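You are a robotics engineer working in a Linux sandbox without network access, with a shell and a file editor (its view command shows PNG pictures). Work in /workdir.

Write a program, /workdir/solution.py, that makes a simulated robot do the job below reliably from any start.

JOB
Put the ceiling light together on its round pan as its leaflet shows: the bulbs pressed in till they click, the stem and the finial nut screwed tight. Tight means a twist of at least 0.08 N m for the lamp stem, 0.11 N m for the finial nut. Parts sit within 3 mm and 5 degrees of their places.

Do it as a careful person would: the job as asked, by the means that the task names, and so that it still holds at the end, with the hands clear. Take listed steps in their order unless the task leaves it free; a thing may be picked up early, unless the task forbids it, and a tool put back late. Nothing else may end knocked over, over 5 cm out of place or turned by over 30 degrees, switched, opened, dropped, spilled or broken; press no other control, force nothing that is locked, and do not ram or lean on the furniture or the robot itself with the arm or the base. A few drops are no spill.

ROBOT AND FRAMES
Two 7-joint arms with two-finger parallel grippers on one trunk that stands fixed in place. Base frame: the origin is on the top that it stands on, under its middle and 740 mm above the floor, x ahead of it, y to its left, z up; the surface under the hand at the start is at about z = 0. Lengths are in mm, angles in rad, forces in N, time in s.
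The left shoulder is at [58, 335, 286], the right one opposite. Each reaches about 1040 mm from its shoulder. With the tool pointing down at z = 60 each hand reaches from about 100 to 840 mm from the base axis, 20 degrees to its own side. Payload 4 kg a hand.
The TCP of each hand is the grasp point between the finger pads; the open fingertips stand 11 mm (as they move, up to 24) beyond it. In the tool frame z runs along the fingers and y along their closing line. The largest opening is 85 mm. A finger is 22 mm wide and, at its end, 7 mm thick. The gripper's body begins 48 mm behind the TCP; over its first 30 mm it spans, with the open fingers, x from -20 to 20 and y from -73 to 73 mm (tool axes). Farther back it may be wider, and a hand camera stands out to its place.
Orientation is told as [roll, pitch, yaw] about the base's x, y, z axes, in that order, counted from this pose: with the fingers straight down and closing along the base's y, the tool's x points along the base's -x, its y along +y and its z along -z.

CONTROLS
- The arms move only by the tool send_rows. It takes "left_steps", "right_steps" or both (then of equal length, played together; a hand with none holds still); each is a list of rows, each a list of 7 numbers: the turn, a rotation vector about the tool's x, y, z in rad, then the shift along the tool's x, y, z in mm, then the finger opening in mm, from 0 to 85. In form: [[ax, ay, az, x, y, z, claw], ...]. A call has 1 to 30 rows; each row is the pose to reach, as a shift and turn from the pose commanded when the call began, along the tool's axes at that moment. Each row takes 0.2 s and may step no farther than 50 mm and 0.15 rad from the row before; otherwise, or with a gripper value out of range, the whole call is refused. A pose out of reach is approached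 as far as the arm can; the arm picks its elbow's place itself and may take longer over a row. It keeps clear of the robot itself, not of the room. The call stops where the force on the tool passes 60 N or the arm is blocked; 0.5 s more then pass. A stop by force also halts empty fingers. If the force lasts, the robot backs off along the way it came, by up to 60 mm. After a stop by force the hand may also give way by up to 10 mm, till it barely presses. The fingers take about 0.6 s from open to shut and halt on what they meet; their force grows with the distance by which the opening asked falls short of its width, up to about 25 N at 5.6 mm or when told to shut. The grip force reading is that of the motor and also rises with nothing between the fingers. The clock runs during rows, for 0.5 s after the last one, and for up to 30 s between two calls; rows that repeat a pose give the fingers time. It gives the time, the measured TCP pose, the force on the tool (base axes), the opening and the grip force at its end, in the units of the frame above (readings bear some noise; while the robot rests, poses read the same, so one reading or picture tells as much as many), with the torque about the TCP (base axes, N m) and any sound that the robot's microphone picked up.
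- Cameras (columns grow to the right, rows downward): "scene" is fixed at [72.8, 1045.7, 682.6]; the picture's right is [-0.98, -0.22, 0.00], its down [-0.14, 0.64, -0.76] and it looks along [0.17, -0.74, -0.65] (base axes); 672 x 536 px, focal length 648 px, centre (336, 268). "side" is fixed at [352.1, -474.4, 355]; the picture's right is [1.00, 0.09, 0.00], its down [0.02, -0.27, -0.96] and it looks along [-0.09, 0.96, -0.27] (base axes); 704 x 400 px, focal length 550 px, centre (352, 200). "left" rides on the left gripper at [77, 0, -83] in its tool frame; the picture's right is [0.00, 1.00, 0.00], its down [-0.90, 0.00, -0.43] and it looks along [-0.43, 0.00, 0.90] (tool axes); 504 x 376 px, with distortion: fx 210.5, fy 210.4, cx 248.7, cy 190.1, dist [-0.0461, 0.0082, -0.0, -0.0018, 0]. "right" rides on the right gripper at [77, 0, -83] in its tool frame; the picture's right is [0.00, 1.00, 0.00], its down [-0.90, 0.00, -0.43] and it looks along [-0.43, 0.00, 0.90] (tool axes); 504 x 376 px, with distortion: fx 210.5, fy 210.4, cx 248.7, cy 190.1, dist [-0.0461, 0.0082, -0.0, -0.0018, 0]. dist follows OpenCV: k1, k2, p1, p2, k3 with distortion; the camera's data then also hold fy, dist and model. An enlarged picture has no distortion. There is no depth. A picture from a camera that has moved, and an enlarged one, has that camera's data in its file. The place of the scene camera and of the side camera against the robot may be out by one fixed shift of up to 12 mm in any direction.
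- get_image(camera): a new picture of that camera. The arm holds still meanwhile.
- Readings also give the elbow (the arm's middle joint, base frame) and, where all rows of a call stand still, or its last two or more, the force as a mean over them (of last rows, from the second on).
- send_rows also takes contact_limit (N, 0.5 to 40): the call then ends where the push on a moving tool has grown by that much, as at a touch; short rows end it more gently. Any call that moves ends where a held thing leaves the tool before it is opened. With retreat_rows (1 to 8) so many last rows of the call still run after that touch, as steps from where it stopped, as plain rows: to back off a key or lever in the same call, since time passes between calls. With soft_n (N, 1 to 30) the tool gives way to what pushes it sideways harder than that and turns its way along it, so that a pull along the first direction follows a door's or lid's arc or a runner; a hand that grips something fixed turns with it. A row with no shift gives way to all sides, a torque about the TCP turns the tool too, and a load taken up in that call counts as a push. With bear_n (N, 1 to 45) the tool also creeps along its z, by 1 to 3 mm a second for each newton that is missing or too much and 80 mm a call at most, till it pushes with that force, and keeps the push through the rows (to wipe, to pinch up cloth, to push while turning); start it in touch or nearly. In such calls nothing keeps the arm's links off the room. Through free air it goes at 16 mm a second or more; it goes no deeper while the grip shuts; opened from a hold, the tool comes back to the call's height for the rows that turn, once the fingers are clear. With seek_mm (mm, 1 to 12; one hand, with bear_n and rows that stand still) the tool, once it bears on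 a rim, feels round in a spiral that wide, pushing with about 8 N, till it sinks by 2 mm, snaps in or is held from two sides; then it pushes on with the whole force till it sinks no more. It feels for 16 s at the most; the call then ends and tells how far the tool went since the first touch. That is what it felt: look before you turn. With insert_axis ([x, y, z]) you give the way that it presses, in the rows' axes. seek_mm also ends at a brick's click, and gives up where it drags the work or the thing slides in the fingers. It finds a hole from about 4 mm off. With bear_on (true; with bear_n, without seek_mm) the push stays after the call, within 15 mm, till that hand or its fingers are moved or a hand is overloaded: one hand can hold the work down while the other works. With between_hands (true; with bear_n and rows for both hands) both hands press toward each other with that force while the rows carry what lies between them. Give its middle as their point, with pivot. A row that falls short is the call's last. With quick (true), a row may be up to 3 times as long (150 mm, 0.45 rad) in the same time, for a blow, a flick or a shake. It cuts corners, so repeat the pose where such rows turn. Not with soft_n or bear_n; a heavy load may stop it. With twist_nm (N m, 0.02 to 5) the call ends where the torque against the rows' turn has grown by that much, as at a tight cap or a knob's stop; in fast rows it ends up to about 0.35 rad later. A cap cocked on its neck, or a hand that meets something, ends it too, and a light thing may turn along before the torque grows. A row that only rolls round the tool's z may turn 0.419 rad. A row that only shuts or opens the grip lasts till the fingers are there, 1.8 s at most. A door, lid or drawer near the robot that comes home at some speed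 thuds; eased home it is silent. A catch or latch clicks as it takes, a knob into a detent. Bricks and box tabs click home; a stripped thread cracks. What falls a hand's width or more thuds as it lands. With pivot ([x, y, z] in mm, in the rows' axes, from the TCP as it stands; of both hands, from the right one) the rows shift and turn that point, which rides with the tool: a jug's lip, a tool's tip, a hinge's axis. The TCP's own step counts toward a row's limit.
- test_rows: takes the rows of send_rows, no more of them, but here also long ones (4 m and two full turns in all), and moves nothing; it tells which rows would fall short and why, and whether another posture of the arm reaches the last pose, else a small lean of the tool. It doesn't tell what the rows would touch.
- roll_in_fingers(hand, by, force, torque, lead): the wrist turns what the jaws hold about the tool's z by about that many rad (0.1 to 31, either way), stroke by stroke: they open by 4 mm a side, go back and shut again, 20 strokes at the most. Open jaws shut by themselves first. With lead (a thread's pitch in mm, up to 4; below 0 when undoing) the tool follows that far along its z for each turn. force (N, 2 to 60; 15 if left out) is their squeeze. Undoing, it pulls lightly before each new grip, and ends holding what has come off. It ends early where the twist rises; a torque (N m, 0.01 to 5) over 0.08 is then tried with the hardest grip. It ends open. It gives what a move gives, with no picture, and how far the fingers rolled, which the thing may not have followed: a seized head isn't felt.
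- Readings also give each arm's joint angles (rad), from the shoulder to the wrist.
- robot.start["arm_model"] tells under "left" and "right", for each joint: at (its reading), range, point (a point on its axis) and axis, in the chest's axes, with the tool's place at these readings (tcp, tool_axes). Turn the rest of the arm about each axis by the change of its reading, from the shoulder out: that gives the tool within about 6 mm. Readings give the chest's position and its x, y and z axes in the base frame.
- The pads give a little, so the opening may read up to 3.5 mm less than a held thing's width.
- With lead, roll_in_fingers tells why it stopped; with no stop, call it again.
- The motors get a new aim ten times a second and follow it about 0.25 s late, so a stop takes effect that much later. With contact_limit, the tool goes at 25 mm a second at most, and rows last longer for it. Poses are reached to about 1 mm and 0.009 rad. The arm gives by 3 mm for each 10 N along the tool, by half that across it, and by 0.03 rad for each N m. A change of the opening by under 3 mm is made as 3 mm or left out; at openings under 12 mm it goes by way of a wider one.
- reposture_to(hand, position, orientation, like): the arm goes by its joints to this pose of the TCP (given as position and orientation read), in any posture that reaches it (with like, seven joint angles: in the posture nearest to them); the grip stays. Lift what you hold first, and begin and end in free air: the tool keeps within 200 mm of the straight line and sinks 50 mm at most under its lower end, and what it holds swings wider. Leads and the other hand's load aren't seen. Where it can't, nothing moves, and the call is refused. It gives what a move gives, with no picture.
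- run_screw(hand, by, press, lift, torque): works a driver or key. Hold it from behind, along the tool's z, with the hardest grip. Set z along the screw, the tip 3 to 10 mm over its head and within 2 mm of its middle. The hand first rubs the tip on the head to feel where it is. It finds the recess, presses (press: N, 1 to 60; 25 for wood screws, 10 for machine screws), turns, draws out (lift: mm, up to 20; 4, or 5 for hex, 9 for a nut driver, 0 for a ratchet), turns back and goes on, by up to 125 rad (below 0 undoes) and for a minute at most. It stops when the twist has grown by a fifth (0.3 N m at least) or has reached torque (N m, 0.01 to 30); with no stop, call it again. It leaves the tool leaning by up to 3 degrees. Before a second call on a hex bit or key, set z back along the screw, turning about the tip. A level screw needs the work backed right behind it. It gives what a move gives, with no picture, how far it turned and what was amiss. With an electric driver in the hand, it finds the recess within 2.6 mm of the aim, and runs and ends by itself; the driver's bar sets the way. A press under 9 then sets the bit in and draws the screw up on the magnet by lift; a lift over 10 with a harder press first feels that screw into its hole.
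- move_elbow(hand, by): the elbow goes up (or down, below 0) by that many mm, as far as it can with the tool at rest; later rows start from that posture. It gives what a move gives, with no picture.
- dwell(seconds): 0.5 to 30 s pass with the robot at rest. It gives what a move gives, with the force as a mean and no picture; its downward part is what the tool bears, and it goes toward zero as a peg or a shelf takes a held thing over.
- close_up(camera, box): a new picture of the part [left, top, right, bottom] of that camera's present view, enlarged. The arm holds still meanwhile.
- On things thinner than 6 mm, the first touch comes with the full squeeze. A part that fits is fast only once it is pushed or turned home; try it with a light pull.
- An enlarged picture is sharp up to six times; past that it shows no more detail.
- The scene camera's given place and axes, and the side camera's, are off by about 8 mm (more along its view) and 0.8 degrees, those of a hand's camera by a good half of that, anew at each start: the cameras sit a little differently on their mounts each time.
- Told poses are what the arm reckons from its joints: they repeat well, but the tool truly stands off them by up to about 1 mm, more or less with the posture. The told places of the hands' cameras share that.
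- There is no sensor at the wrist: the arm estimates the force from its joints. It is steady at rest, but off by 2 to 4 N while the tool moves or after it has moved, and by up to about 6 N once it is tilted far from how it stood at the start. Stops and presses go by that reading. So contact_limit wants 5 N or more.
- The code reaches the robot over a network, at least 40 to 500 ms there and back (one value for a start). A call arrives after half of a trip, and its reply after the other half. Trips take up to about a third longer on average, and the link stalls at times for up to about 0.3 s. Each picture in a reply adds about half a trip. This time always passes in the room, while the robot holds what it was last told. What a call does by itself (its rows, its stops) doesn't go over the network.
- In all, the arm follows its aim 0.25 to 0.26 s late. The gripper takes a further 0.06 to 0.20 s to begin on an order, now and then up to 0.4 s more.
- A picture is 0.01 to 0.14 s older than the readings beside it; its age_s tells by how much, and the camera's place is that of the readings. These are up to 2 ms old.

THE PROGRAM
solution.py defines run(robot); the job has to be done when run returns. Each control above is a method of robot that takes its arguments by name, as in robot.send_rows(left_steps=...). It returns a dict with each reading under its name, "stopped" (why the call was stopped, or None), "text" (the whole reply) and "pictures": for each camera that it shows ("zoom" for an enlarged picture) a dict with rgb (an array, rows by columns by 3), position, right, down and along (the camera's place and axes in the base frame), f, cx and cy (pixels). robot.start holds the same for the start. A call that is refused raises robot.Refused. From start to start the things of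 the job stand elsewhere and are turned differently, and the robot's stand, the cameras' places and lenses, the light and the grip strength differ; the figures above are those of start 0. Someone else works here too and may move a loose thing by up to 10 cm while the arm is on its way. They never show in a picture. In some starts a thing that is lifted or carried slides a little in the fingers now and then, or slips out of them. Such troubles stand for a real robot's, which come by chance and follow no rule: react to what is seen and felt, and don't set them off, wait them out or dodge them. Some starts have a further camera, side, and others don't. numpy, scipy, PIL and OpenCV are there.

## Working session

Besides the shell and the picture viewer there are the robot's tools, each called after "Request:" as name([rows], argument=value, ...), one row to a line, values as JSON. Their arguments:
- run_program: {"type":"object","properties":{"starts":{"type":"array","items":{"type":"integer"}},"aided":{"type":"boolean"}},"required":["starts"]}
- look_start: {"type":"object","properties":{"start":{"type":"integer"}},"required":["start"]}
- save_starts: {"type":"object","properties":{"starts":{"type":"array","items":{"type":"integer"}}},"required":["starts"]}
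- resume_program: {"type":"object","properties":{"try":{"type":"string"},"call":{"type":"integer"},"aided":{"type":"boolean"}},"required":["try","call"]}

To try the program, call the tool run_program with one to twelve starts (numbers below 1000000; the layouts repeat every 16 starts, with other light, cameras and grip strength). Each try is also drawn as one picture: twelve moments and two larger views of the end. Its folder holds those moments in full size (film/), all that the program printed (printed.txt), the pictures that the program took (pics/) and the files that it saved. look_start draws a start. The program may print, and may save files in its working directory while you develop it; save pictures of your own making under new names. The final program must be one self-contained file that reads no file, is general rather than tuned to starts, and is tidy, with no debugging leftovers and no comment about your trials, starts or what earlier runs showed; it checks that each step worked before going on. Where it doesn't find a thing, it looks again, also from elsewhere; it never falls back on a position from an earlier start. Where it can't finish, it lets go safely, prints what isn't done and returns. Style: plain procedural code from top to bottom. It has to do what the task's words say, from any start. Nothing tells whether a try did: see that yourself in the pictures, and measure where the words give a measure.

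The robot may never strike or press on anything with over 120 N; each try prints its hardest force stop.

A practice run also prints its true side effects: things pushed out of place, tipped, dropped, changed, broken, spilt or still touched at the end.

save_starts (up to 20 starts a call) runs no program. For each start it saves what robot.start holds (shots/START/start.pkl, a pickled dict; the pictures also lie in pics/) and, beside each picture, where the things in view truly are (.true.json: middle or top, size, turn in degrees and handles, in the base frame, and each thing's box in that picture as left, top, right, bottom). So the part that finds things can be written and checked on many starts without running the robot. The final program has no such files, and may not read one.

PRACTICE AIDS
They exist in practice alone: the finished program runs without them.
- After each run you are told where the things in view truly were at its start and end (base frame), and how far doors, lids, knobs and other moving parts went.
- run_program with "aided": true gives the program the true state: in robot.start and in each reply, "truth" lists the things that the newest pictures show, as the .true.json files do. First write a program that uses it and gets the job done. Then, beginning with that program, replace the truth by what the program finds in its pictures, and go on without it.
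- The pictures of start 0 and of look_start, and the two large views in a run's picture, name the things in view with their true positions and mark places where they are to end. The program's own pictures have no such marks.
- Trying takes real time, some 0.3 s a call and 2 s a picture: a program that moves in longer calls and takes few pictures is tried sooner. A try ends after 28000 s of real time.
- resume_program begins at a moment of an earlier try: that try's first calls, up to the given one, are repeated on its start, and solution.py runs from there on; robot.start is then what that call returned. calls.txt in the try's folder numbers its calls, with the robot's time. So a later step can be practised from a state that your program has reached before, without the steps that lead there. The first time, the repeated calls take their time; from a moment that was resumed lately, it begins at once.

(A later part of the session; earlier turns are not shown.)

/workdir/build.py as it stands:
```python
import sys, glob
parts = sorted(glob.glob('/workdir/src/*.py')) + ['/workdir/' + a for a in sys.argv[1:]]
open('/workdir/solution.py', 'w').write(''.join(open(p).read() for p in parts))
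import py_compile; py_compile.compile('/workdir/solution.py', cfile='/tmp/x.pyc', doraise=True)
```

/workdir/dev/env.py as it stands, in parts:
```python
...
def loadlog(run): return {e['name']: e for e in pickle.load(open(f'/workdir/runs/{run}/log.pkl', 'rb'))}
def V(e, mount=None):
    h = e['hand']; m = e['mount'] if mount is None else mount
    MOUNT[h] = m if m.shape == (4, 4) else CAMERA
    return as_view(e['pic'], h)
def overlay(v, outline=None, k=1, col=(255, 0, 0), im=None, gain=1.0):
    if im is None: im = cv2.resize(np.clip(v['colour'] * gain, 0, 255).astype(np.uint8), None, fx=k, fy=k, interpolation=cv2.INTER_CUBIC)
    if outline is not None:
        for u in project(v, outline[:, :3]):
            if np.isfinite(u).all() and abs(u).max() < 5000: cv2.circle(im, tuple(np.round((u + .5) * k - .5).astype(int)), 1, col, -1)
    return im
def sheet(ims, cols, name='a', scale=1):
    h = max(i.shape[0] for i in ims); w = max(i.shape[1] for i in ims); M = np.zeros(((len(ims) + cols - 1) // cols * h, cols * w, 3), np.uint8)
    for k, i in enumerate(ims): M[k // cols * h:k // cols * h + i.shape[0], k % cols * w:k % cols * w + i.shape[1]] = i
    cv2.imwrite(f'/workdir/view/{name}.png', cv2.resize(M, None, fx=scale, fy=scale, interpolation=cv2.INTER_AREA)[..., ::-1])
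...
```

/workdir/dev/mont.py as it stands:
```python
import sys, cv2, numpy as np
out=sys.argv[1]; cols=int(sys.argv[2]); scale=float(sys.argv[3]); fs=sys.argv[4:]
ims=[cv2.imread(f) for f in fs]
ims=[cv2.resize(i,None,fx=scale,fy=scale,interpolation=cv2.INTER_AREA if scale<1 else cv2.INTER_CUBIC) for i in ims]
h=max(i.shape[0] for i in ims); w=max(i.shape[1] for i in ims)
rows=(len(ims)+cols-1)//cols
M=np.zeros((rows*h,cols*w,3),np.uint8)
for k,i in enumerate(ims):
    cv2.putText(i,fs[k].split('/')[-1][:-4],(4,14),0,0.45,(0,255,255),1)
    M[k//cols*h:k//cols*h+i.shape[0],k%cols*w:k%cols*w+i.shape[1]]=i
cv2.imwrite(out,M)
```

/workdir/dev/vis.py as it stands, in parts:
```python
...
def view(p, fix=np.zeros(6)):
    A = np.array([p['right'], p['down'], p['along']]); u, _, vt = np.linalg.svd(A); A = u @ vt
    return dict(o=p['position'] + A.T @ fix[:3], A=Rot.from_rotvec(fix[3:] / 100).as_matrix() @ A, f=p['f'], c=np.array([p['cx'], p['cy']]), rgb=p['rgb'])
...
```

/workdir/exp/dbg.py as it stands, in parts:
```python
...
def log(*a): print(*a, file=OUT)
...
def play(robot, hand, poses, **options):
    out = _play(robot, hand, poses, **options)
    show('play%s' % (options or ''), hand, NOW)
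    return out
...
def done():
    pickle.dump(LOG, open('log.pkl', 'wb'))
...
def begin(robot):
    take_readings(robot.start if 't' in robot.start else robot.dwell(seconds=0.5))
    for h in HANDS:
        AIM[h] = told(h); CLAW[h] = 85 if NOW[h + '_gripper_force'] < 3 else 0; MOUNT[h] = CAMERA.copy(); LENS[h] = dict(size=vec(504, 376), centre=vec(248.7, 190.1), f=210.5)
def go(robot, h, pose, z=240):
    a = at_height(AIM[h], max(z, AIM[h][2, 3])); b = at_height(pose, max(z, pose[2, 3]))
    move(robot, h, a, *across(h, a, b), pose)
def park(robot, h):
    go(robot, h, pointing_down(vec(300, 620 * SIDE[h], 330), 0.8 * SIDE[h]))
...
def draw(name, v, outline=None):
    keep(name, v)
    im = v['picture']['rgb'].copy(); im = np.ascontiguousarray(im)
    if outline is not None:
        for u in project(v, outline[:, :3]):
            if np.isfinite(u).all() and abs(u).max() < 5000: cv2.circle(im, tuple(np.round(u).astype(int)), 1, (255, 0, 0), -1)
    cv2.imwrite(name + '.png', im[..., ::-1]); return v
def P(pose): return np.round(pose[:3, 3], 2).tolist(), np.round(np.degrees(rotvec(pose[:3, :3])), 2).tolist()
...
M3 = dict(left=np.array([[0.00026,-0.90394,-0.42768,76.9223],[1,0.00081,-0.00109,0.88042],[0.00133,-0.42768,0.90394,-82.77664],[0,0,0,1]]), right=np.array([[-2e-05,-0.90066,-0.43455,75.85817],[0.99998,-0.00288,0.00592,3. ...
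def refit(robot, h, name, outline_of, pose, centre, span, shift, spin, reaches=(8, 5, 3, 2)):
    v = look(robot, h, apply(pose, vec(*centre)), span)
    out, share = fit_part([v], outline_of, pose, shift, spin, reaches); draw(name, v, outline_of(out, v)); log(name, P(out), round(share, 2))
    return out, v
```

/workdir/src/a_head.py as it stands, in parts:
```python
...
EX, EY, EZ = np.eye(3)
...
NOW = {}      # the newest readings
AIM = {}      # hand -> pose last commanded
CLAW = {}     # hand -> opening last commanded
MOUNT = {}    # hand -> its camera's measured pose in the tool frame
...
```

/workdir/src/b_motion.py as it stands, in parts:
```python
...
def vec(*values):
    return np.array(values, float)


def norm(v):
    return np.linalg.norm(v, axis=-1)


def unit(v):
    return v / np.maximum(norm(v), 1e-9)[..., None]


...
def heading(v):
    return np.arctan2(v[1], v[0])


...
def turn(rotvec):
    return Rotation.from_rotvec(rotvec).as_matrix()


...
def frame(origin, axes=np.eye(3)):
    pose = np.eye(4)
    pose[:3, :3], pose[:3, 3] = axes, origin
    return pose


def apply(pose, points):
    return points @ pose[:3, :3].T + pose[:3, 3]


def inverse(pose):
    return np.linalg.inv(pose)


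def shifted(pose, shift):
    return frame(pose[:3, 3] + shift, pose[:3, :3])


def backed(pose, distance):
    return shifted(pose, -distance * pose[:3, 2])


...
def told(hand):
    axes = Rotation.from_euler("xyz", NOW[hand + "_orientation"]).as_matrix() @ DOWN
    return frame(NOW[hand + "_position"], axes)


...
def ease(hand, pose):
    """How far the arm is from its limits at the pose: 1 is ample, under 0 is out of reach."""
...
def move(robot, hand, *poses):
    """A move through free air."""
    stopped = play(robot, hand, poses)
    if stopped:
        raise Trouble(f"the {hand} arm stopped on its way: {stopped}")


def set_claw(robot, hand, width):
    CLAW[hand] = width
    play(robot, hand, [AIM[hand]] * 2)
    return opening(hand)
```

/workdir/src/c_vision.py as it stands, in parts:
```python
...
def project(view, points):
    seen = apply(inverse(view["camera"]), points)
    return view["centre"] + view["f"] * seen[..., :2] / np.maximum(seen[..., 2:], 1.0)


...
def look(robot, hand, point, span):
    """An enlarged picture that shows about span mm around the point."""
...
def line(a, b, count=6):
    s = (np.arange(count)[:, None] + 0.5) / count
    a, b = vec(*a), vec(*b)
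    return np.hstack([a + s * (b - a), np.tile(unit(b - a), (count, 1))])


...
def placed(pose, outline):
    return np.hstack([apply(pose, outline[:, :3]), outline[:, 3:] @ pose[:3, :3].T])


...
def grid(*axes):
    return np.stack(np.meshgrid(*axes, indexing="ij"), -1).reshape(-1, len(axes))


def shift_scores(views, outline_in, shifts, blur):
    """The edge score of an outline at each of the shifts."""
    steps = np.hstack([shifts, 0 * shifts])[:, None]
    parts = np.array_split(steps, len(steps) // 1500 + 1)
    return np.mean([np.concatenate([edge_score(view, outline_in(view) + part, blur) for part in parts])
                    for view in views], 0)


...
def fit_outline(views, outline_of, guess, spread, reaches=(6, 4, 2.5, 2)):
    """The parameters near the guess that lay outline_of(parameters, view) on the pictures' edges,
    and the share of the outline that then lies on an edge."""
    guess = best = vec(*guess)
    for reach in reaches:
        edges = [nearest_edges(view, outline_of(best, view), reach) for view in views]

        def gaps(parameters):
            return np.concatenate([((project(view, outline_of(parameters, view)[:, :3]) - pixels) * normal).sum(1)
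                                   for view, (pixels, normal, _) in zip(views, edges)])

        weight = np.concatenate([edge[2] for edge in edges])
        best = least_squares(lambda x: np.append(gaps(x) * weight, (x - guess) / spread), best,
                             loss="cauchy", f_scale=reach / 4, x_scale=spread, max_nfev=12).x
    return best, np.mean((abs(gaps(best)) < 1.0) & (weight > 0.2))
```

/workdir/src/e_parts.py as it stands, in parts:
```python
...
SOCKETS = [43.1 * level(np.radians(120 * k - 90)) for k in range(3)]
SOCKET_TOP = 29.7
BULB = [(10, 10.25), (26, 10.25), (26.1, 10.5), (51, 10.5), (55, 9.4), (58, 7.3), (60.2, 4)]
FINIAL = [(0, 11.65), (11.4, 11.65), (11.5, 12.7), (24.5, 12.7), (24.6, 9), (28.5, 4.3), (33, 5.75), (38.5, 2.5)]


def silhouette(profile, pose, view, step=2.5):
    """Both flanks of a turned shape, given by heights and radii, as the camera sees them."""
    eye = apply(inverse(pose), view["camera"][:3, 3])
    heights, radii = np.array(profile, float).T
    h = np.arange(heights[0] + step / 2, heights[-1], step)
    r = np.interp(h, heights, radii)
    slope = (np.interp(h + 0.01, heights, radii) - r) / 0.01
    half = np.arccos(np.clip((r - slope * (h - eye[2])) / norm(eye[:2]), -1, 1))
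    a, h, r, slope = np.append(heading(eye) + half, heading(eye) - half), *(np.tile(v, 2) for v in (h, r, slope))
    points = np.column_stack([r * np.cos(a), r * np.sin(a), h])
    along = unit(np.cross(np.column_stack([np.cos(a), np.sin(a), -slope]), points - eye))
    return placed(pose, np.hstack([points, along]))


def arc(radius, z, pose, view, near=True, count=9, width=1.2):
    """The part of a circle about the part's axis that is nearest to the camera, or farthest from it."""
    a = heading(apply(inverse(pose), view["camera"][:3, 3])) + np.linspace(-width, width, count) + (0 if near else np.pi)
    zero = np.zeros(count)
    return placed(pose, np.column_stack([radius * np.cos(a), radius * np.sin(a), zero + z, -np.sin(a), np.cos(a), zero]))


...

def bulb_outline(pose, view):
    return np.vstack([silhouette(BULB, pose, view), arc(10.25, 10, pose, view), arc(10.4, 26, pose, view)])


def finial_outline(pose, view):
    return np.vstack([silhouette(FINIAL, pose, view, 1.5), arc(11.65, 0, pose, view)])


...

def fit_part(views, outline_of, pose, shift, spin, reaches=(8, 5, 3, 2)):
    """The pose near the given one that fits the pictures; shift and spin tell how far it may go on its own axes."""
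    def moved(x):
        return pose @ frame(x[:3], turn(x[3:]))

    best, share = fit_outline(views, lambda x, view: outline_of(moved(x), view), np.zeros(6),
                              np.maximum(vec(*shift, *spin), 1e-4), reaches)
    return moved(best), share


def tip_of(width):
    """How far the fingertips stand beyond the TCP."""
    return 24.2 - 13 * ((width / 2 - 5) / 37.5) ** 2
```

```bash
cd /workdir; cut -c1-220 runs/012_start3/log.txt; cd runs/012_start3; python3 ../../dev/mont.py ../../view/a.png 4 0.95 lying.png held.png blade.png meet.png near.png at.png own.png oth.png blade0.png blade1.png blade2.png
```

```text
   46.9 play l [301.3, 620.8, 329.0] [0.0, 0.0, -2.342] w 85.2 g 0.0 F [0.2, 0.3, 1.1] Tz -0.06 q [0.3, 1.6, -0.1, 1.4, 0.1] el 701  
{'name': 'light bulb', 'centre': [368.0, -152.0, 11.0], 'size': [21.0, 21.0, 61.0], 'yaw': 169.0, 'tilt': 90, 'foot_top_z': [0.0, 22.0]}
   52.2 play r [366.0, -161.9, 94.4] [0.0, -0.002, 1.379] w 85.2 g 0.0 F [-0.7, -1.3, 1.5] Tz 0.1 q [-0.1, 2.1, 0.1, 0.6, -2.3] el 666  
lying ([364.46, -182.32, 10.59], [4.22, 125.31, 125.32]) 0.67
   54.2 play r [366.2, -161.9, 94.9] [-0.002, -0.004, 1.379] w 30.4 g 0.0 F [-0.5, -1.2, 1.8] Tz 0.09 q [-0.1, 2.1, 0.1, 0.6, -2.3] el 666  
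   55.3 play r [366.5, -161.7, 44.5] [0.003, -0.002, 1.505] w 30.4 g 0.0 F [0.0, -0.1, 0.6] Tz -0.04 q [-0.1, 2.2, 0.1, 0.4, -2.2] el 641  
   56.9 play{'contact_limit': 6} r [366.4, -161.3, 25.4] [0.002, -0.002, 1.503] w 30.4 g 0.1 F [0.8, -1.8, 0.8] Tz 0.08 q [-0.1, 2.2, 0.2, 0.4, -2.3] el 629  
   58.5 play r [366.5, -161.3, 25.4] [0.002, -0.002, 1.503] w 20.8 g 27.8 F [0.9, -1.8, 0.8] Tz 0.08 q [-0.1, 2.2, 0.2, 0.4, -2.3] el 629  
20.8
   59.7 play r [366.0, -161.4, 95.6] [0.0, -0.002, 1.503] w 20.8 g 27.8 F [0.5, -1.3, -0.7] Tz -0.14 q [-0.1, 2.1, 0.1, 0.6, -2.2] el 667  
held ([364.66, -180.86, 79.25], [4.08, 123.88, 126.78]) 0.74
rel ([21.0, 0.0, 14.83], [-69.28, -69.28, 69.28])
rel ([19.28, -0.14, 16.07], [-70.17, -70.26, 68.51])
   63.6 play r [380.6, -0.3, 210.3] [-0.002, -0.784, 1.572] w 20.8 g 27.7 F [-1.8, -2.0, 0.1] Tz -0.28 q [-0.6, 2.1, -1.0, 0.6, -1.1] el 667  
ease 1.0 0.8807035133784329
   71.5 play l [380.6, 86.9, 277.2] [0.002, 0.761, 1.569] w 85.2 g 0.1 F [-1.5, -0.8, -0.8] Tz 0.18 q [-0.3, 2.1, -0.9, 1.0, 2.0] el 697  
   73.2 play l [380.1, 86.8, 277.1] [0.002, 0.761, 1.569] w 36.0 g 0.0 F [-1.3, -0.7, -0.7] Tz 0.19 q [-0.3, 2.1, -0.9, 1.0, 2.0] el 699  
meet ([380.76, -3.92, 187.6], [-0.11, 72.94, 164.42]) 0.81
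cross ([-0.63, 2.99, 0.73], [4.15, -0.04, -0.0])
   74.4 play l [380.2, 62.1, 246.3] [0.007, 0.831, 1.573] w 36.0 g 0.1 F [-0.3, -0.8, -2.3] Tz 0.1 q [-0.3, 2.1, -1.0, 0.9, 2.2] el 688  
   76.5 play{'contact_limit': 6} l [380.7, 39.4, 226.4] [0.002, 0.84, 1.569] w 36.0 g 0.0 F [-0.9, -0.7, -0.7] Tz 0.21 q [-0.4, 2.2, -1.1, 0.8, 2.2] el 679  
   78.3 play l [380.7, 39.7, 226.6] [0.002, 0.838, 1.571] w 20.8 g 27.4 F [-0.6, -0.6, -0.7] Tz 0.1 q [-0.4, 2.2, -1.1, 0.8, 2.2] el 679  
20.8 [-1.8 -1.9 -0.3] [-0.6 -0.6 -0.7]
   79.8 play r [380.5, -0.2, 210.2] [-0.003, -0.784, 1.572] w 44.8 g 0.1 F [-1.8, -1.9, 0.0] Tz -0.27 q [-0.6, 2.1, -1.0, 0.6, -1.1] el 669  
   81.0 play r [380.8, -42.7, 252.7] [-0.006, -0.783, 1.574] w 44.8 g 0.0 F [-1.0, -2.3, 0.6] Tz -0.18 q [-0.6, 2.1, -0.9, 0.8, -1.2] el 688  
own ([380.55, -3.41, 187.69], [-0.45, 70.81, 165.45]) 0.71
trel ([-0.0, -0.04, 57.92], [-127.1, -127.42, -0.04])
trel ([0.15, -0.11, 57.98], [126.35, 126.73, 2.36])
oth ([379.81, -5.42, 189.98], [-0.19, 70.87, 165.35]) 0.38
cross ([0.73, 3.04, 0.13], [0.06, -0.18, 0.0])
   83.2 play l [381.0, 39.8, 226.3] [-0.489, 0.71, 0.883] w 20.8 g 28.1 F [-0.5, -1.1, -0.8] Tz 0.07 q [-0.4, 2.1, -1.1, 0.8, 2.7] el 679  
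   85.1 play l [380.4, 39.6, 225.9] [-0.748, 0.409, 0.405] w 20.8 g 28.2 F [0.6, -0.7, -0.7] Tz -0.06 q [-0.8, 2.1, -0.9, 0.6, 3.1] el 666  
   86.8 play l [381.2, 39.9, 225.9] [-0.832, 0.052, 0.047] w 20.8 g 27.6 F [-1.3, -1.3, -0.7] Tz 0.14 q [-1.2, 2.1, -0.4, 0.4, 3.0] el 620  
```

View /workdir/view/a.png

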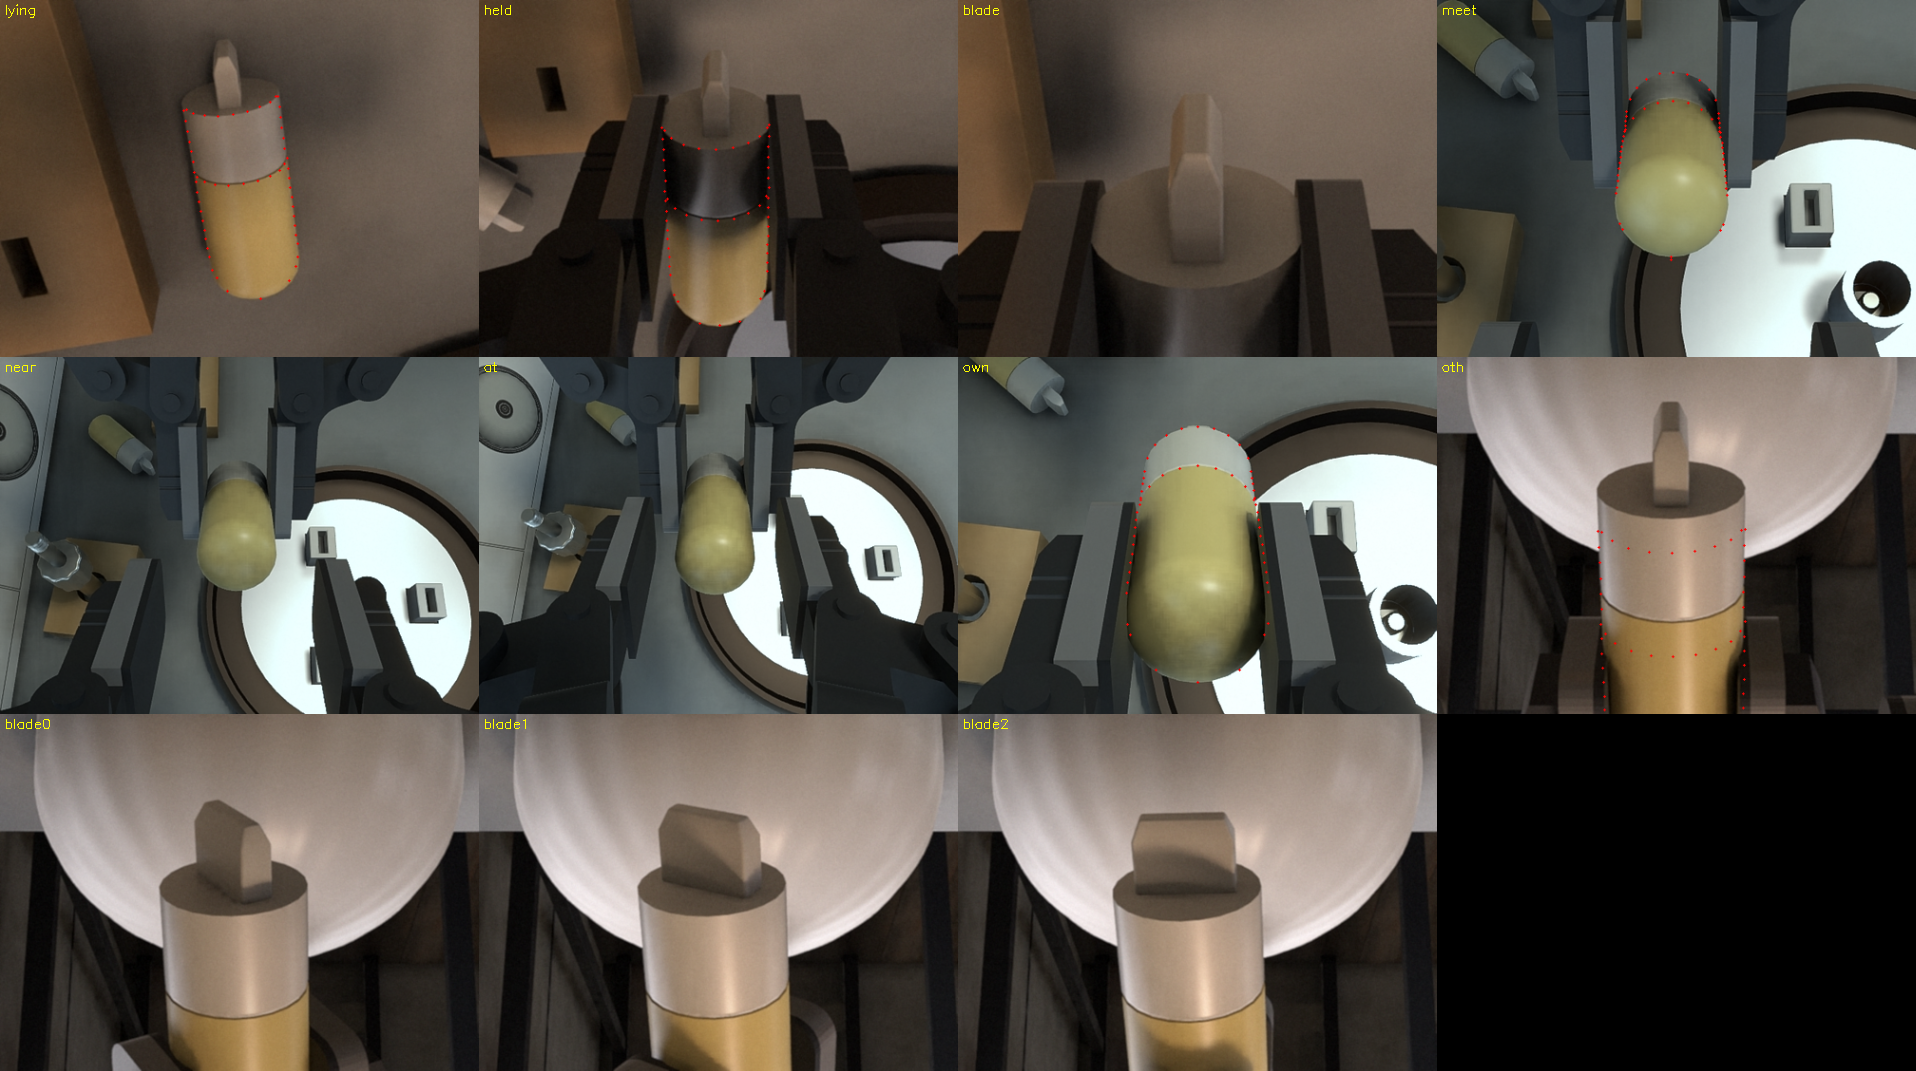

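```bash
cd /workdir; cat > dev/bulbdims.py <<'EOF'
exec(open('/workdir/dev/env.py').read())
L = loadlog('012_start3')
def blade(d, pose, view):
    W, Tk, Lb, Lc, Wt, Tt = d
    eye = apply(inverse(pose), view['camera'][:3, 3])
    q = np.array([[1, 1], [-1, 1], [-1, -1], [1, -1]]) / 2
    rings = np.array([np.column_stack([q * s, np.full(4, z)]) for s, z in (((Wt, Tt), 0), ((W, Tk), Lc), ((W, Tk), Lb))])
    out = []
    def front(j, k):
        if j < 0: return eye[2] < 0
        a, b, c = rings[j, k % 4], rings[j, (k + 1) % 4], rings[j + 1, k % 4]
        return np.cross(b - a, c - a) @ (eye - a) > 0
    for k in range(4):
        for j in range(2):
            l = line(rings[j, k], rings[j + 1, k], 3 + 2 * j); l[:, 3:] *= front(j, k) or front(j, k - 1); out.append(l)
        l = line(rings[0, k], rings[0, (k + 1) % 4], 7 - 5 * (k % 2)); l[:, 3:] *= front(0, k) or front(-1, k); out.append(l)
        l = line(rings[2, k], rings[2, (k + 1) % 4], 5 - 3 * (k % 2)); l[:, 3:] *= front(1, k); out.append(l)
    return placed(pose, np.vstack(out))
def model(d, pose, view):
    Rb, Lw, Rg, Rg2, Ls, Lt = d[6:]; Lb = d[2]
    a = np.linspace(0, 1.5, 12)
    prof = [(Lb, Rb), (Lw, Rb), (Lw + .1, Rg)] + list(zip(Ls + (Lt - Ls) * np.sin(a), Rg2 * np.cos(a)))
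    eye = apply(inverse(pose), view['camera'][:3, 3])
    heights, radii = np.array(prof, float).T
    h = np.concatenate([np.linspace(Lb + 1, Lw - 1, 7), np.linspace(Lw + 1, Ls - 1, 9), Ls + (Lt - Ls) * np.sin(np.linspace(.1, 1.3, 10))])
    r = np.interp(h, heights, radii); slope = (np.interp(h + .3, heights, radii) - np.interp(h - .3, heights, radii)) / .6
    c = (r - slope * (h - eye[2])) / norm(eye[:2]); half = np.arccos(np.clip(c, -1, 1)); ok = np.tile(abs(c) < 1, 2)
    a, h, r, slope = np.append(heading(eye) + half, heading(eye) - half), *(np.tile(v, 2) for v in (h, r, slope))
    points = np.column_stack([r * np.cos(a), r * np.sin(a), h])
    along = unit(np.cross(np.column_stack([np.cos(a), np.sin(a), -slope]), points - eye)) * ok[:, None]
    far = arc(Rb, Lb, pose, view, False); far[:, 3:] *= eye[2] < Lb
    parts = [placed(pose, np.hstack([points, along])), arc(Rb, Lb, pose, view), far, arc(Rg, Lw, pose, view)]
    b = blade(d[:6], pose, view); b[:, 3:] *= eye[2] < Lb
    return np.vstack(parts + [b])
d0 = vec(13.8, 4.7, 11.5, 4, 11.5, 2.5, 10.4, 26.5, 10.4, 10.4, 51, 61)
R = lambda r: turn(np.radians(r))
init = dict(lying=([364.46, -182.32, 10.59], [4.22, 125.31, 125.32]), held=([364.66, -180.86, 79.25], [4.08, 123.88, 126.78]), meet=([380.76, -3.92, 187.6], [-0.11, 72.94, 164.42]), own=([380.55, -3.41, 187.69], [-0.45, 70.81, 165.45]), oth=([380.55, -3.41, 187.69], [-0.45, 70.81, 165.45]))
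init['blade'] = init['held']
for k in range(3): init[f'blade{k}'] = init['oth']
names = list(init); views = [V(L[n]) for n in names]; poses = []
for n, v in zip(names, views):
    p = frame(init[n][0], R(init[n][1])); best = (-9,)
    for roll in np.radians(np.arange(0, 180, 6)):
        q = p @ frame(np.zeros(3), turn(EZ * roll)); o = model(d0, q, v)
        S = grid(np.arange(-3, 3.1, .5), [0], np.arange(-8, 8.1, .5)) @ p[:3, :3].T
        s = shift_scores([v], lambda view: o, S, 2.0)
        if s.max() > best[0]: best = (s.max(), shifted(q, S[s.argmax()]), np.degrees(roll))
    q, share = fit_part([v], lambda pose, view: model(d0, pose, view), best[1], (2, 2, 2), (.02, .02, .1), (6, 4, 3)); poses.append(q); print(n, best[0], best[2], share)
for i, v in enumerate(views): v['i'] = i
def full(x, v):
    y = x[12 + 6 * v['i']:][:6]; return model(x[:12], poses[v['i']] @ frame(y[:3], turn(y[3:])), v)
x, share = fit_outline(views, full, np.append(d0, np.zeros(6 * len(views))), np.append([1, 1, 1, 1, 1, 1, .03, 1, 1, 1, 2, 2], [1, 1, 1, .02, .02, .1] * len(views)), (6, 5, 4, 3, 2))
print(x[:12], share)
ims = []
for n, v in zip(names, views):
    o = full(x, v); ims.append(overlay(v, o[norm(o[:, 3:]) > .5])); y = x[12 + 6 * v['i']:][:6]; q = poses[v['i']] @ frame(y[:3], turn(y[3:])); print(n, q[:3, 3], q[:3, 2] * 57.3, q[:3, 0] * 57.3)
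sheet(ims, 3)
EOF
time python3 dev/bulbdims.py
```

```text
lying 0.5334998899474908 90.0 0.6643356643356644
held 0.4138198933051706 90.0 0.48951048951048953
meet 0.3015490789297145 132.0 0.3006993006993007
own 0.3021428839411417 156.0 0.34965034965034963
oth 0.48133349341908976 90.0 0.4965034965034965
blade 0.26280804791857326 90.0 0.36363636363636365
blade0 0.3971262660625695 59.99999999999999 0.46153846153846156
blade1 0.3784794188456187 36.0 0.4825174825174825
blade2 0.34131140042463654 6.000000000000001 0.5034965034965035
[13.72  4.69 10.64  2.82 11.64  2.31 10.37 25.93 10.39 10.37 52.82 60.08] 0.5376845376845377
lying [ 364.17 -183.9    12.65] [ 3.91 57.17 -0.13] [-2.3   0.29 57.25]
held [ 364.22 -183.6    81.76] [ 4.01 57.16 -0.04] [-1.85  0.17 57.27]
meet [380.71  -3.65 187.33] [ 0.03 41.17 39.85] [ 38.22 -29.7   30.66]
own [380.49  -4.86 185.47] [ 0.1  42.46 38.47] [ 52.34 -15.72  17.22]
oth [379.82  -7.51 185.29] [ 0.07 40.73 40.31] [ -1.38 -40.3   40.71]
blade [ 364.29 -183.24   81.2 ] [ 3.51 57.19 -0.82] [-0.65  0.87 57.29]
blade0 [380.77  -7.36 185.04] [-1.08 40.97 40.04] [-28.   -35.32  35.38]
blade1 [381.07  -7.73 185.18] [-2.23 41.29 39.67] [-48.08 -22.91  21.14]
blade2 [381.71  -8.28 185.96] [-2.52 42.08 38.81] [-57.15  -4.11   0.75]
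real	0m49.454s
user	0m53.320s
sys	0m0.266s
```

View /workdir/view/a.png

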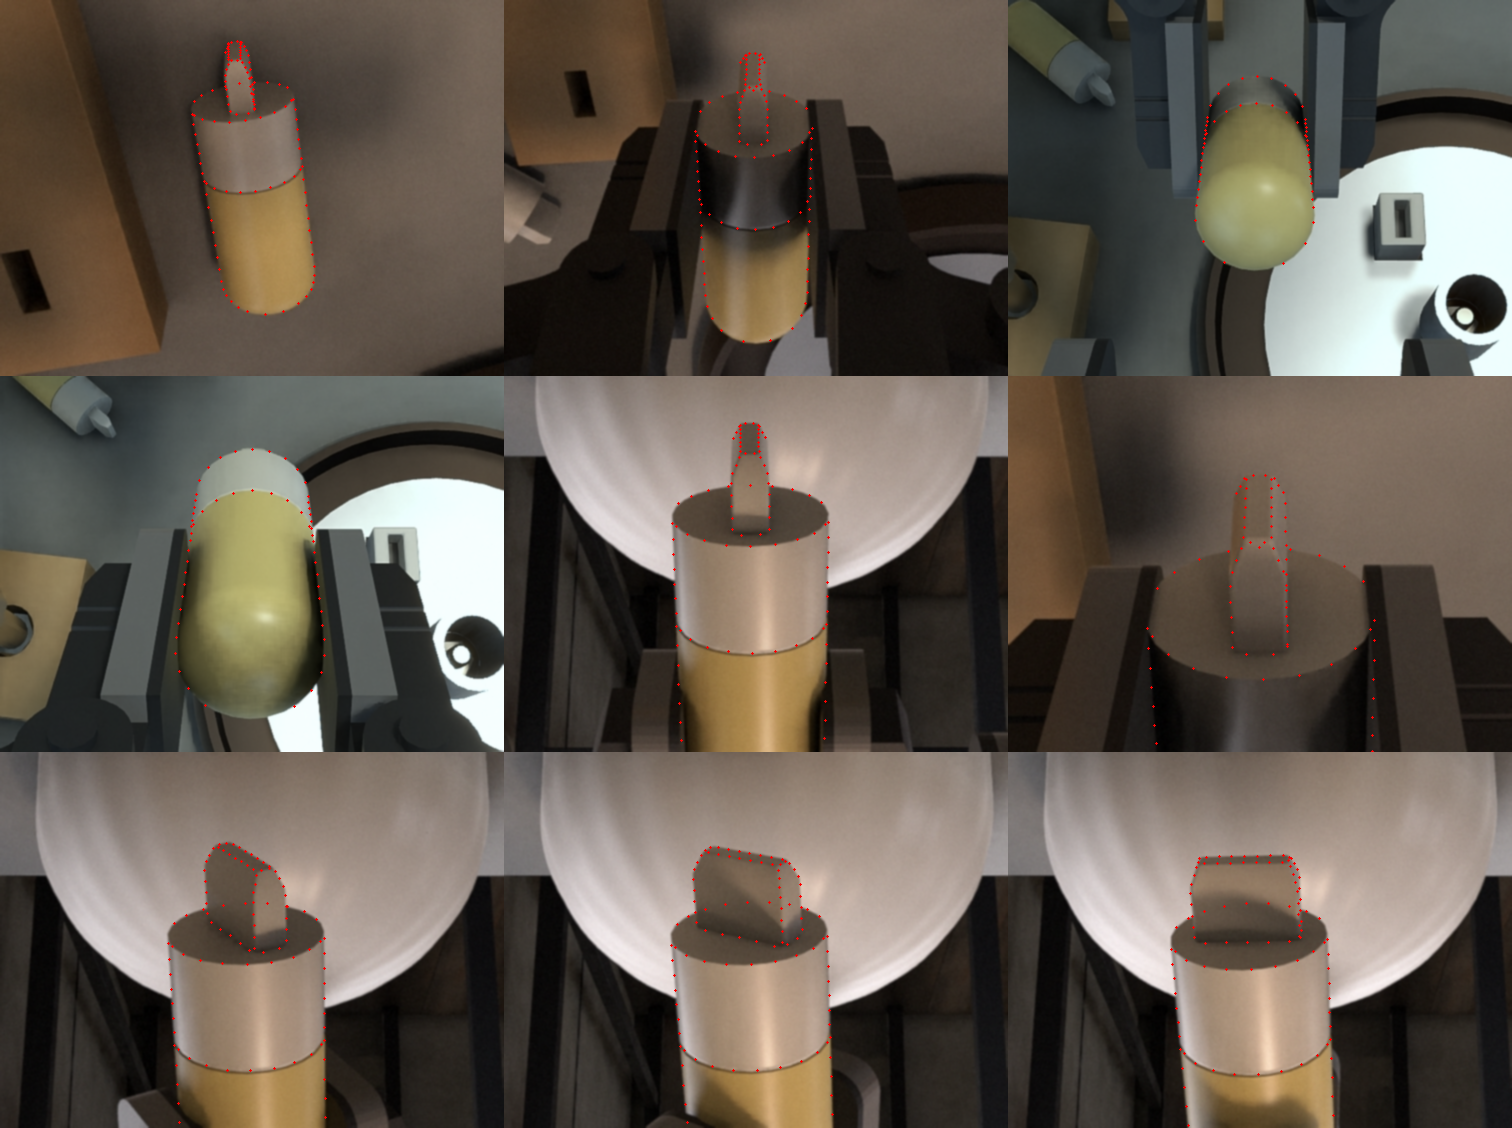

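```bash
cd /workdir; python3 - <<'EOF'
s=open('/workdir/src/e_parts.py').read()
s=s.replace('''BULB = [(10, 10.25), (26, 10.25), (26.1, 10.5), (51, 10.5), (55, 9.4), (58, 7.3), (60.2, 4)]
''','')
a=s.index('def bulb_outline'); b=s.index('def finial_outline')
s=s[:a]+'''def blade_edges(eye):
    """The edges of a bulb's chamfered blade; those that the eye can't see have no direction."""
    corners = np.array([[1, 1], [-1, 1], [-1, -1], [1, -1]]) / 2
    tiers = np.array([np.column_stack([corners * size, np.full(4, z)])
                      for size, z in (((11.8, 2.35), 0), ((13.9, 4.75), 2.9), ((13.9, 4.75), 10.8))])
    after = np.roll(tiers, -1, 1)
    front = (np.cross(after - tiers, np.roll(tiers, -1, 0) - tiers) * (eye - tiers)).sum(-1) > 0
    edges = []
    for k in range(4):
        edges += [(tiers[0, k], after[0, k], 7 - 5 * (k % 2), front[0, k] or eye[2] < 0),
                  (tiers[2, k], after[2, k], 5 - 3 * (k % 2), front[1, k]),
                  *((tiers[j, k], tiers[j + 1, k], 3 + 2 * j, front[j, k] or front[j, k - 1]) for j in (0, 1))]
    return np.vstack([shown(line(a, b, count), seen and eye[2] < 10.8) for a, b, count, seen in edges])


def bulb_outline(pose, view):
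    eye = apply(inverse(pose), view["camera"][:3, 3])
    cap, middle = vec(10.5, 10.5, 7.3), 53.5 * EZ
    toward = unit((eye - middle) / cap)
    side = unit(np.cross(EZ, toward))
    a = np.linspace(0.1, np.pi - 0.1, 15)[:, None]
    rim = np.cos(a) * side + np.sin(a) * np.cross(toward, side)
    top = np.hstack([middle + cap * (0.997 * rim + toward / norm((eye - middle) / cap)), unit(cap * np.cross(toward, rim))])
    return np.vstack([placed(pose, np.vstack([top, blade_edges(eye)])), silhouette([(11, 10.5), (53, 10.5)], pose, view),
                      arc(10.5, 26.3, pose, view), arc(10.5, 10.8, pose, view),
                      shown(arc(10.5, 10.8, pose, view, near=False), eye[2] < 10.8)])


'''+s[b:]
s=s.replace('''def silhouette(''','''def shown(outline, seen):
    return outline * np.where(np.arange(6) < 3, 1.0, np.reshape(seen, (-1, 1)))


def silhouette(''')
s=s.replace('''def tip_of(''','''def rolled(pose, angle):
    return pose @ frame(np.zeros(3), turn(EZ * angle))


def search_part(views, outline_of, poses, shifts, blur=2.0):
    """The best of the poses, at the best of the shifts (on the base's axes)."""
    scores = np.array([shift_scores(views, lambda view: outline_of(pose, view), shifts, blur) for pose in poses])
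    which, where = np.unravel_index(scores.argmax(), scores.shape)
    return shifted(poses[which], shifts[where])


def tip_of(''')
open('/workdir/src/e_parts.py','w').write(s)
s=open('/workdir/src/c_vision.py').read()
s=s.replace('''    return best, np.mean((abs(gaps(best)) < 1.0) & (weight > 0.2))''','''    visible = np.concatenate([edge[1].any(1) for edge in edges])
    return best, np.sum((abs(gaps(best)) < 1.0) & (weight > 0.2)) / visible.sum()''')
open('/workdir/src/c_vision.py','w').write(s)
s=open('/workdir/exp/dbg.py').read()
s=s.replace("for u in project(v, outline[:, :3]):","for u in project(v, outline[norm(outline[:, 3:]) > .5, :3]):")
s=s.replace("reaches=(8, 5, 3, 2)):\n    v = look(robot, h, apply(pose, vec(*centre)), span)\n","reaches=(8, 5, 3, 2), rolls=(0,), ext=0):\n    v = look(robot, h, apply(pose, vec(*centre)), span)\n    if ext: pose = search_part([v], outline_of, [rolled(pose, r) for r in rolls], grid(*[np.arange(-ext, ext + .1, .5)] * 2, [0]) @ v['camera'][:3, :3].T)\n")
open('/workdir/exp/dbg.py','w').write(s)
EOF
cat runs/012_start3/calls.txt | tail -14
cat > exp/e8.py <<'EOF'
def run(robot):
    begin(robot); MOUNT.update(M3); g, t = 'right', 'left'; CLAW[g] = 45
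    pan = frame(vec(304.9, 10.1, -0.5), turn(EZ * np.radians(-89.92)))
    own = frame(vec(380.49, -4.86, 185.47), turn(np.radians([-0.45, 70.81, 165.45])))
    oth, v = refit(robot, g, 'oth', bulb_outline, own, (0, 0, 15), 50, (2, 2, 2), (0.03, 0.03, 0.1), rolls=np.arange(0, 3.1, 0.1), ext=6)
    log('trel by giver', P(inverse(told(t)) @ oth))
    own, v = refit(robot, t, 'own', bulb_outline, oth, (0, 0, 35), 50, (2, 2, 2), (0.005, 0.005, 0), ext=4)
    trel = inverse(v['tool']) @ own; log('trel', P(trel))
    move(robot, t, backed(AIM[t], 40)); park(robot, g)
    seat = pan @ frame(SOCKETS[0] + SOCKET_TOP * EZ)
    seat = max([seat, rolled(seat, np.pi)], key=lambda s: ease(t, s @ inverse(trel)))
    go(robot, t, shifted(seat, 30 * EZ) @ inverse(trel), 160)
    pan2, v = refit(robot, t, 'pan', pan_outline, pan, (0, 0, 29), 120, (2, 2, 2), (0.002, 0.002, 0.03))
    seat = pan2 @ inverse(pan) @ seat
    own, v = refit(robot, t, 'own2', bulb_outline, told(t) @ trel, (0, 0, 35), 50, (2, 2, 2), (0.005, 0.005, 0), ext=2)
    trel = inverse(v['tool']) @ own; log('trel', P(trel))
    move(robot, t, shifted(seat, 3 * EZ) @ inverse(own) @ AIM[t])
    v = draw('above', look(robot, t, seat[:3, 3], 60)); log('off', P(inverse(seat) @ v['tool'] @ trel))
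    log(play(robot, t, [AIM[t]] * 3, bear_n=20, seek_mm=3)); log(NOW['text'])
    v = draw('in', look(robot, t, seat[:3, 3], 60)); log('off', P(inverse(seat) @ v['tool'] @ trel))
    own, v = refit(robot, t, 'own3', bulb_outline, told(t) @ trel, (0, 0, 35), 50, (2, 2, 2), (0.005, 0.005, 0), ext=2)
    log('off', P(inverse(seat) @ own))
    set_claw(robot, t, 32); move(robot, t, backed(AIM[t], 60))
    own, v = refit(robot, t, 'own4', bulb_outline, own, (0, 0, 35), 80, (2, 2, 2), (0.005, 0.005, 0), ext=2)
    log('off', P(inverse(seat) @ own))
    done()
EOF
python3 build.py exp/dbg.py exp/e8.py
```

```text
40 74.6 s close_up
41 76.5 s send_rows
42 76.7 s close_up
43 78.3 s send_rows
44 79.8 s send_rows
45 81.0 s send_rows
46 81.2 s close_up
47 81.6 s close_up
48 83.2 s send_rows
49 83.4 s close_up
50 85.1 s send_rows
51 85.3 s close_up
52 86.8 s send_rows
53 87.0 s close_up
```

Request:
resume_program(try="012_start3", call=45, aided=true)

```text
start 3: the program ran to its end; ended at 118 s after 15 calls; force stops 0; side effects: none; picture: runs/013_start3/film.png
truly, at the start (base frame, mm): lamp pan middle [305.0, 10.0, 15.0], turned -90.0 degrees; reflector middle [247.0, -223.0, 20.0], turned -16.0 degrees; dome shade middle [384.0, 291.0, 59.0], turned -177.0 degrees; trim ring middle [477.0, 119.0, 4.0], turned -113.0 degrees; light bulb middle [465.0, -106.0, 11.0], turned 38.0 degrees; light bulb middle [382.0, -358.0, 11.0], turned -110.0 degrees; light bulb middle [368.0, -152.0, 11.0], turned 169.0 degrees; lamp stem middle [473.0, 1.0, 68.0], turned -97.0 degrees; finial nut middle [395.0, 148.0, 13.0], turned 59.0 degrees; leaflet middle [616.0, -1.0, 133.0], turned -90.0 degrees; stem block middle [473.0, 1.0, 13.0], turned -97.0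 degrees; bulb block middle [420.0, -190.0, 9.0], turned -90.0 degrees; sign post middle [355.0, -420.0, 47.0], turned -90.0 degrees; ball cap middle [270.0, -425.0, 18.0], turned -90.0 degrees
truly, at the end (base frame, mm): lamp pan middle [307.0, 8.0, 15.0], turned -90.0 degrees; reflector middle [307.0, 8.0, 28.0], turned -90.0 degrees; dome shade middle [384.0, 291.0, 59.0], turned -177.0 degrees; trim ring middle [477.0, 119.0, 4.0], turned -113.0 degrees; light bulb middle [465.0, -106.0, 11.0], turned 38.0 degrees; light bulb middle [382.0, -358.0, 11.0], turned -110.0 degrees; light bulb middle [264.0, 8.0, 51.0], turned -89.0 degrees; lamp stem middle [473.0, 1.0, 68.0], turned -97.0 degrees; finial nut middle [395.0, 148.0, 13.0], turned 59.0 degrees; stem block middle [473.0, 1.0, 13.0], turned -97.0 degrees; bulb block middle [420.0, -190.0, 9.0], turned -90.0 degrees; five tile middle [359.0, -612.0, 38.0], turned -90.0 degrees; dollar tile middle [359.0, -664.0, 38.0], turned -90.0 degrees; nine tile middle [359.0, -560.0, 38.0], turned -90.0 degrees; two tile middle [359.0, -716.0, 38.0], turned -90.0 degrees; zero tile middle [359.0, -508.0, 38.0], turned -90.0 degrees
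```

```bash
cd /workdir; cut -c1-620 runs/013_start3/log.txt; cd runs/013_start3; python3 ../../dev/mont.py ../../view/a.png 4 0.95 oth.png own.png pan.png own2.png above.png in.png own3.png own4.png
```

```text
oth ([379.97, -5.44, 184.26], [-35.05, -35.9, -86.24]) 0.66
trel by giver ([-1.33, 0.75, 61.52], [-179.92, -2.17, -4.36])
own ([380.35, -5.36, 183.63], [-36.99, -37.76, -85.69]) 0.85
trel ([-1.6, -0.06, 62.42], [179.95, 2.37, 0.73])
   83.7 play l [380.5, 69.6, 253.5] [0.0, 0.838, 1.569] w 20.8 g 27.9 F [0.2, -1.2, -2.1] Tz -0.07 q [-0.3, 2.1, -1.0, 0.9, 2.2] el 690  
   90.0 play r [299.3, -620.2, 329.8] [0.003, -0.004, 2.342] w 44.8 g 0.1 F [1.8, -2.1, -0.1] Tz -0.13 q [-0.1, 1.6, 0.0, 1.4, 0.1] el 700  
   93.3 play l [260.9, 9.3, 121.4] [0.002, 0.005, 1.597] w 20.8 g 27.9 F [-0.5, -0.5, -0.1] Tz 0.02 q [-0.2, 2.0, 0.1, 0.7, 0.4] el 667  
pan ([305.27, 10.27, -0.73], [-0.01, 0.0, -89.91]) 0.89
own2 ([260.85, 11.13, 59.09], [-0.01, 0.29, -90.01]) 0.84
trel ([-1.77, -0.07, 62.52], [179.97, 2.48, 0.96])
   95.2 play l [262.0, 9.1, 94.3] [-0.004, 0.01, 1.597] w 20.8 g 27.9 F [0.7, -0.4, -0.5] Tz 0.01 q [-0.2, 2.0, 0.1, 0.6, 0.4] el 658  
off ([-0.21, 0.03, 2.63], [0.11, -0.09, -0.1])
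   113.8 play{'bear_n': 20, 'seek_mm': 3} l [263.3, 10.7, 80.6] [-0.014, 0.03, 1.581] w 20.8 g 27.6 F [2.0, -4.9, 8.2] Tz 0.05 q [-0.2, 2.1, 0.2, 0.5, 0.4] el 654  {'the left tool went since the first touch': [0.8, 1.8, -0.2]}
None
t: 113.8
left_position: [263.3, 10.7, 80.6]
left_orientation: [-0.014, 0.03, 1.581]
left_ft_force: [2.0, -4.9, 8.2]
left_mean force: [0.56, -0.54, 7.22]
left_ft_torque: [-0.12, -0.28, 0.05]
left_width: 20.8
left_gripper_force: 27.6
left_joint angles: [0.866, 0.508, -0.176, 2.077, 0.161, 0.538, 0.403]
left_elbow: [195.7, 179.1, 654.0]
right_position: [299.3, -619.7, 329.9]
right_orientation: [0.003, -0.002, 2.342]
right_ft_force: [1.8, -2.2, 0.0]
right_mean force: [1.77, -2.14, -0.05]
right_ft_torque: [0.32, 0.35, -0.13]
right_width: 44.8
right_gripper_force: 0.0
right_joint angles: [-0.944, 0.166, -0.077, 1.604, 0.017, 1.375, 0.065]
right_elbow: [95.8, -389.0, 700.9]
left joints allow a turn about the tool's z of: [3.665, -4.712]
the left tool went since the first touch: [0.8, 1.8, -0.2]
chest position: [-0.0, -0.2, 285.8]
chest axes: [[1.0, 0.0, 0.0001], [0.0, 1.0, 0.0], [-0.0001, 0.0, 1.0]]
off ([-0.7, 1.63, -10.67], [0.76, -1.15, -0.95])
own3 ([263.91, 7.88, 19.17], [-3.33, -4.91, -90.94]) 0.78
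off ([2.33, 1.74, -9.81], [1.0, -5.22, -1.1])
   116.7 play l [263.3, 10.7, 80.8] [-0.014, 0.03, 1.581] w 32.4 g 0.0 F [-0.8, 0.2, -0.5] Tz -0.01 q [-0.2, 2.1, 0.2, 0.5, 0.4] el 654  
   117.8 play l [260.0, 17.1, 136.5] [0.0, 0.011, 1.607] w 32.4 g 0.0 F [-0.8, -0.7, -0.5] Tz -0.03 q [-0.2, 2.0, 0.1, 0.7, 0.4] el 675  
own4 ([263.94, 8.06, 19.2], [-0.46, -0.34, -91.01]) 0.97
off ([2.14, 1.76, -9.77], [-0.07, -0.5, -1.11])
```

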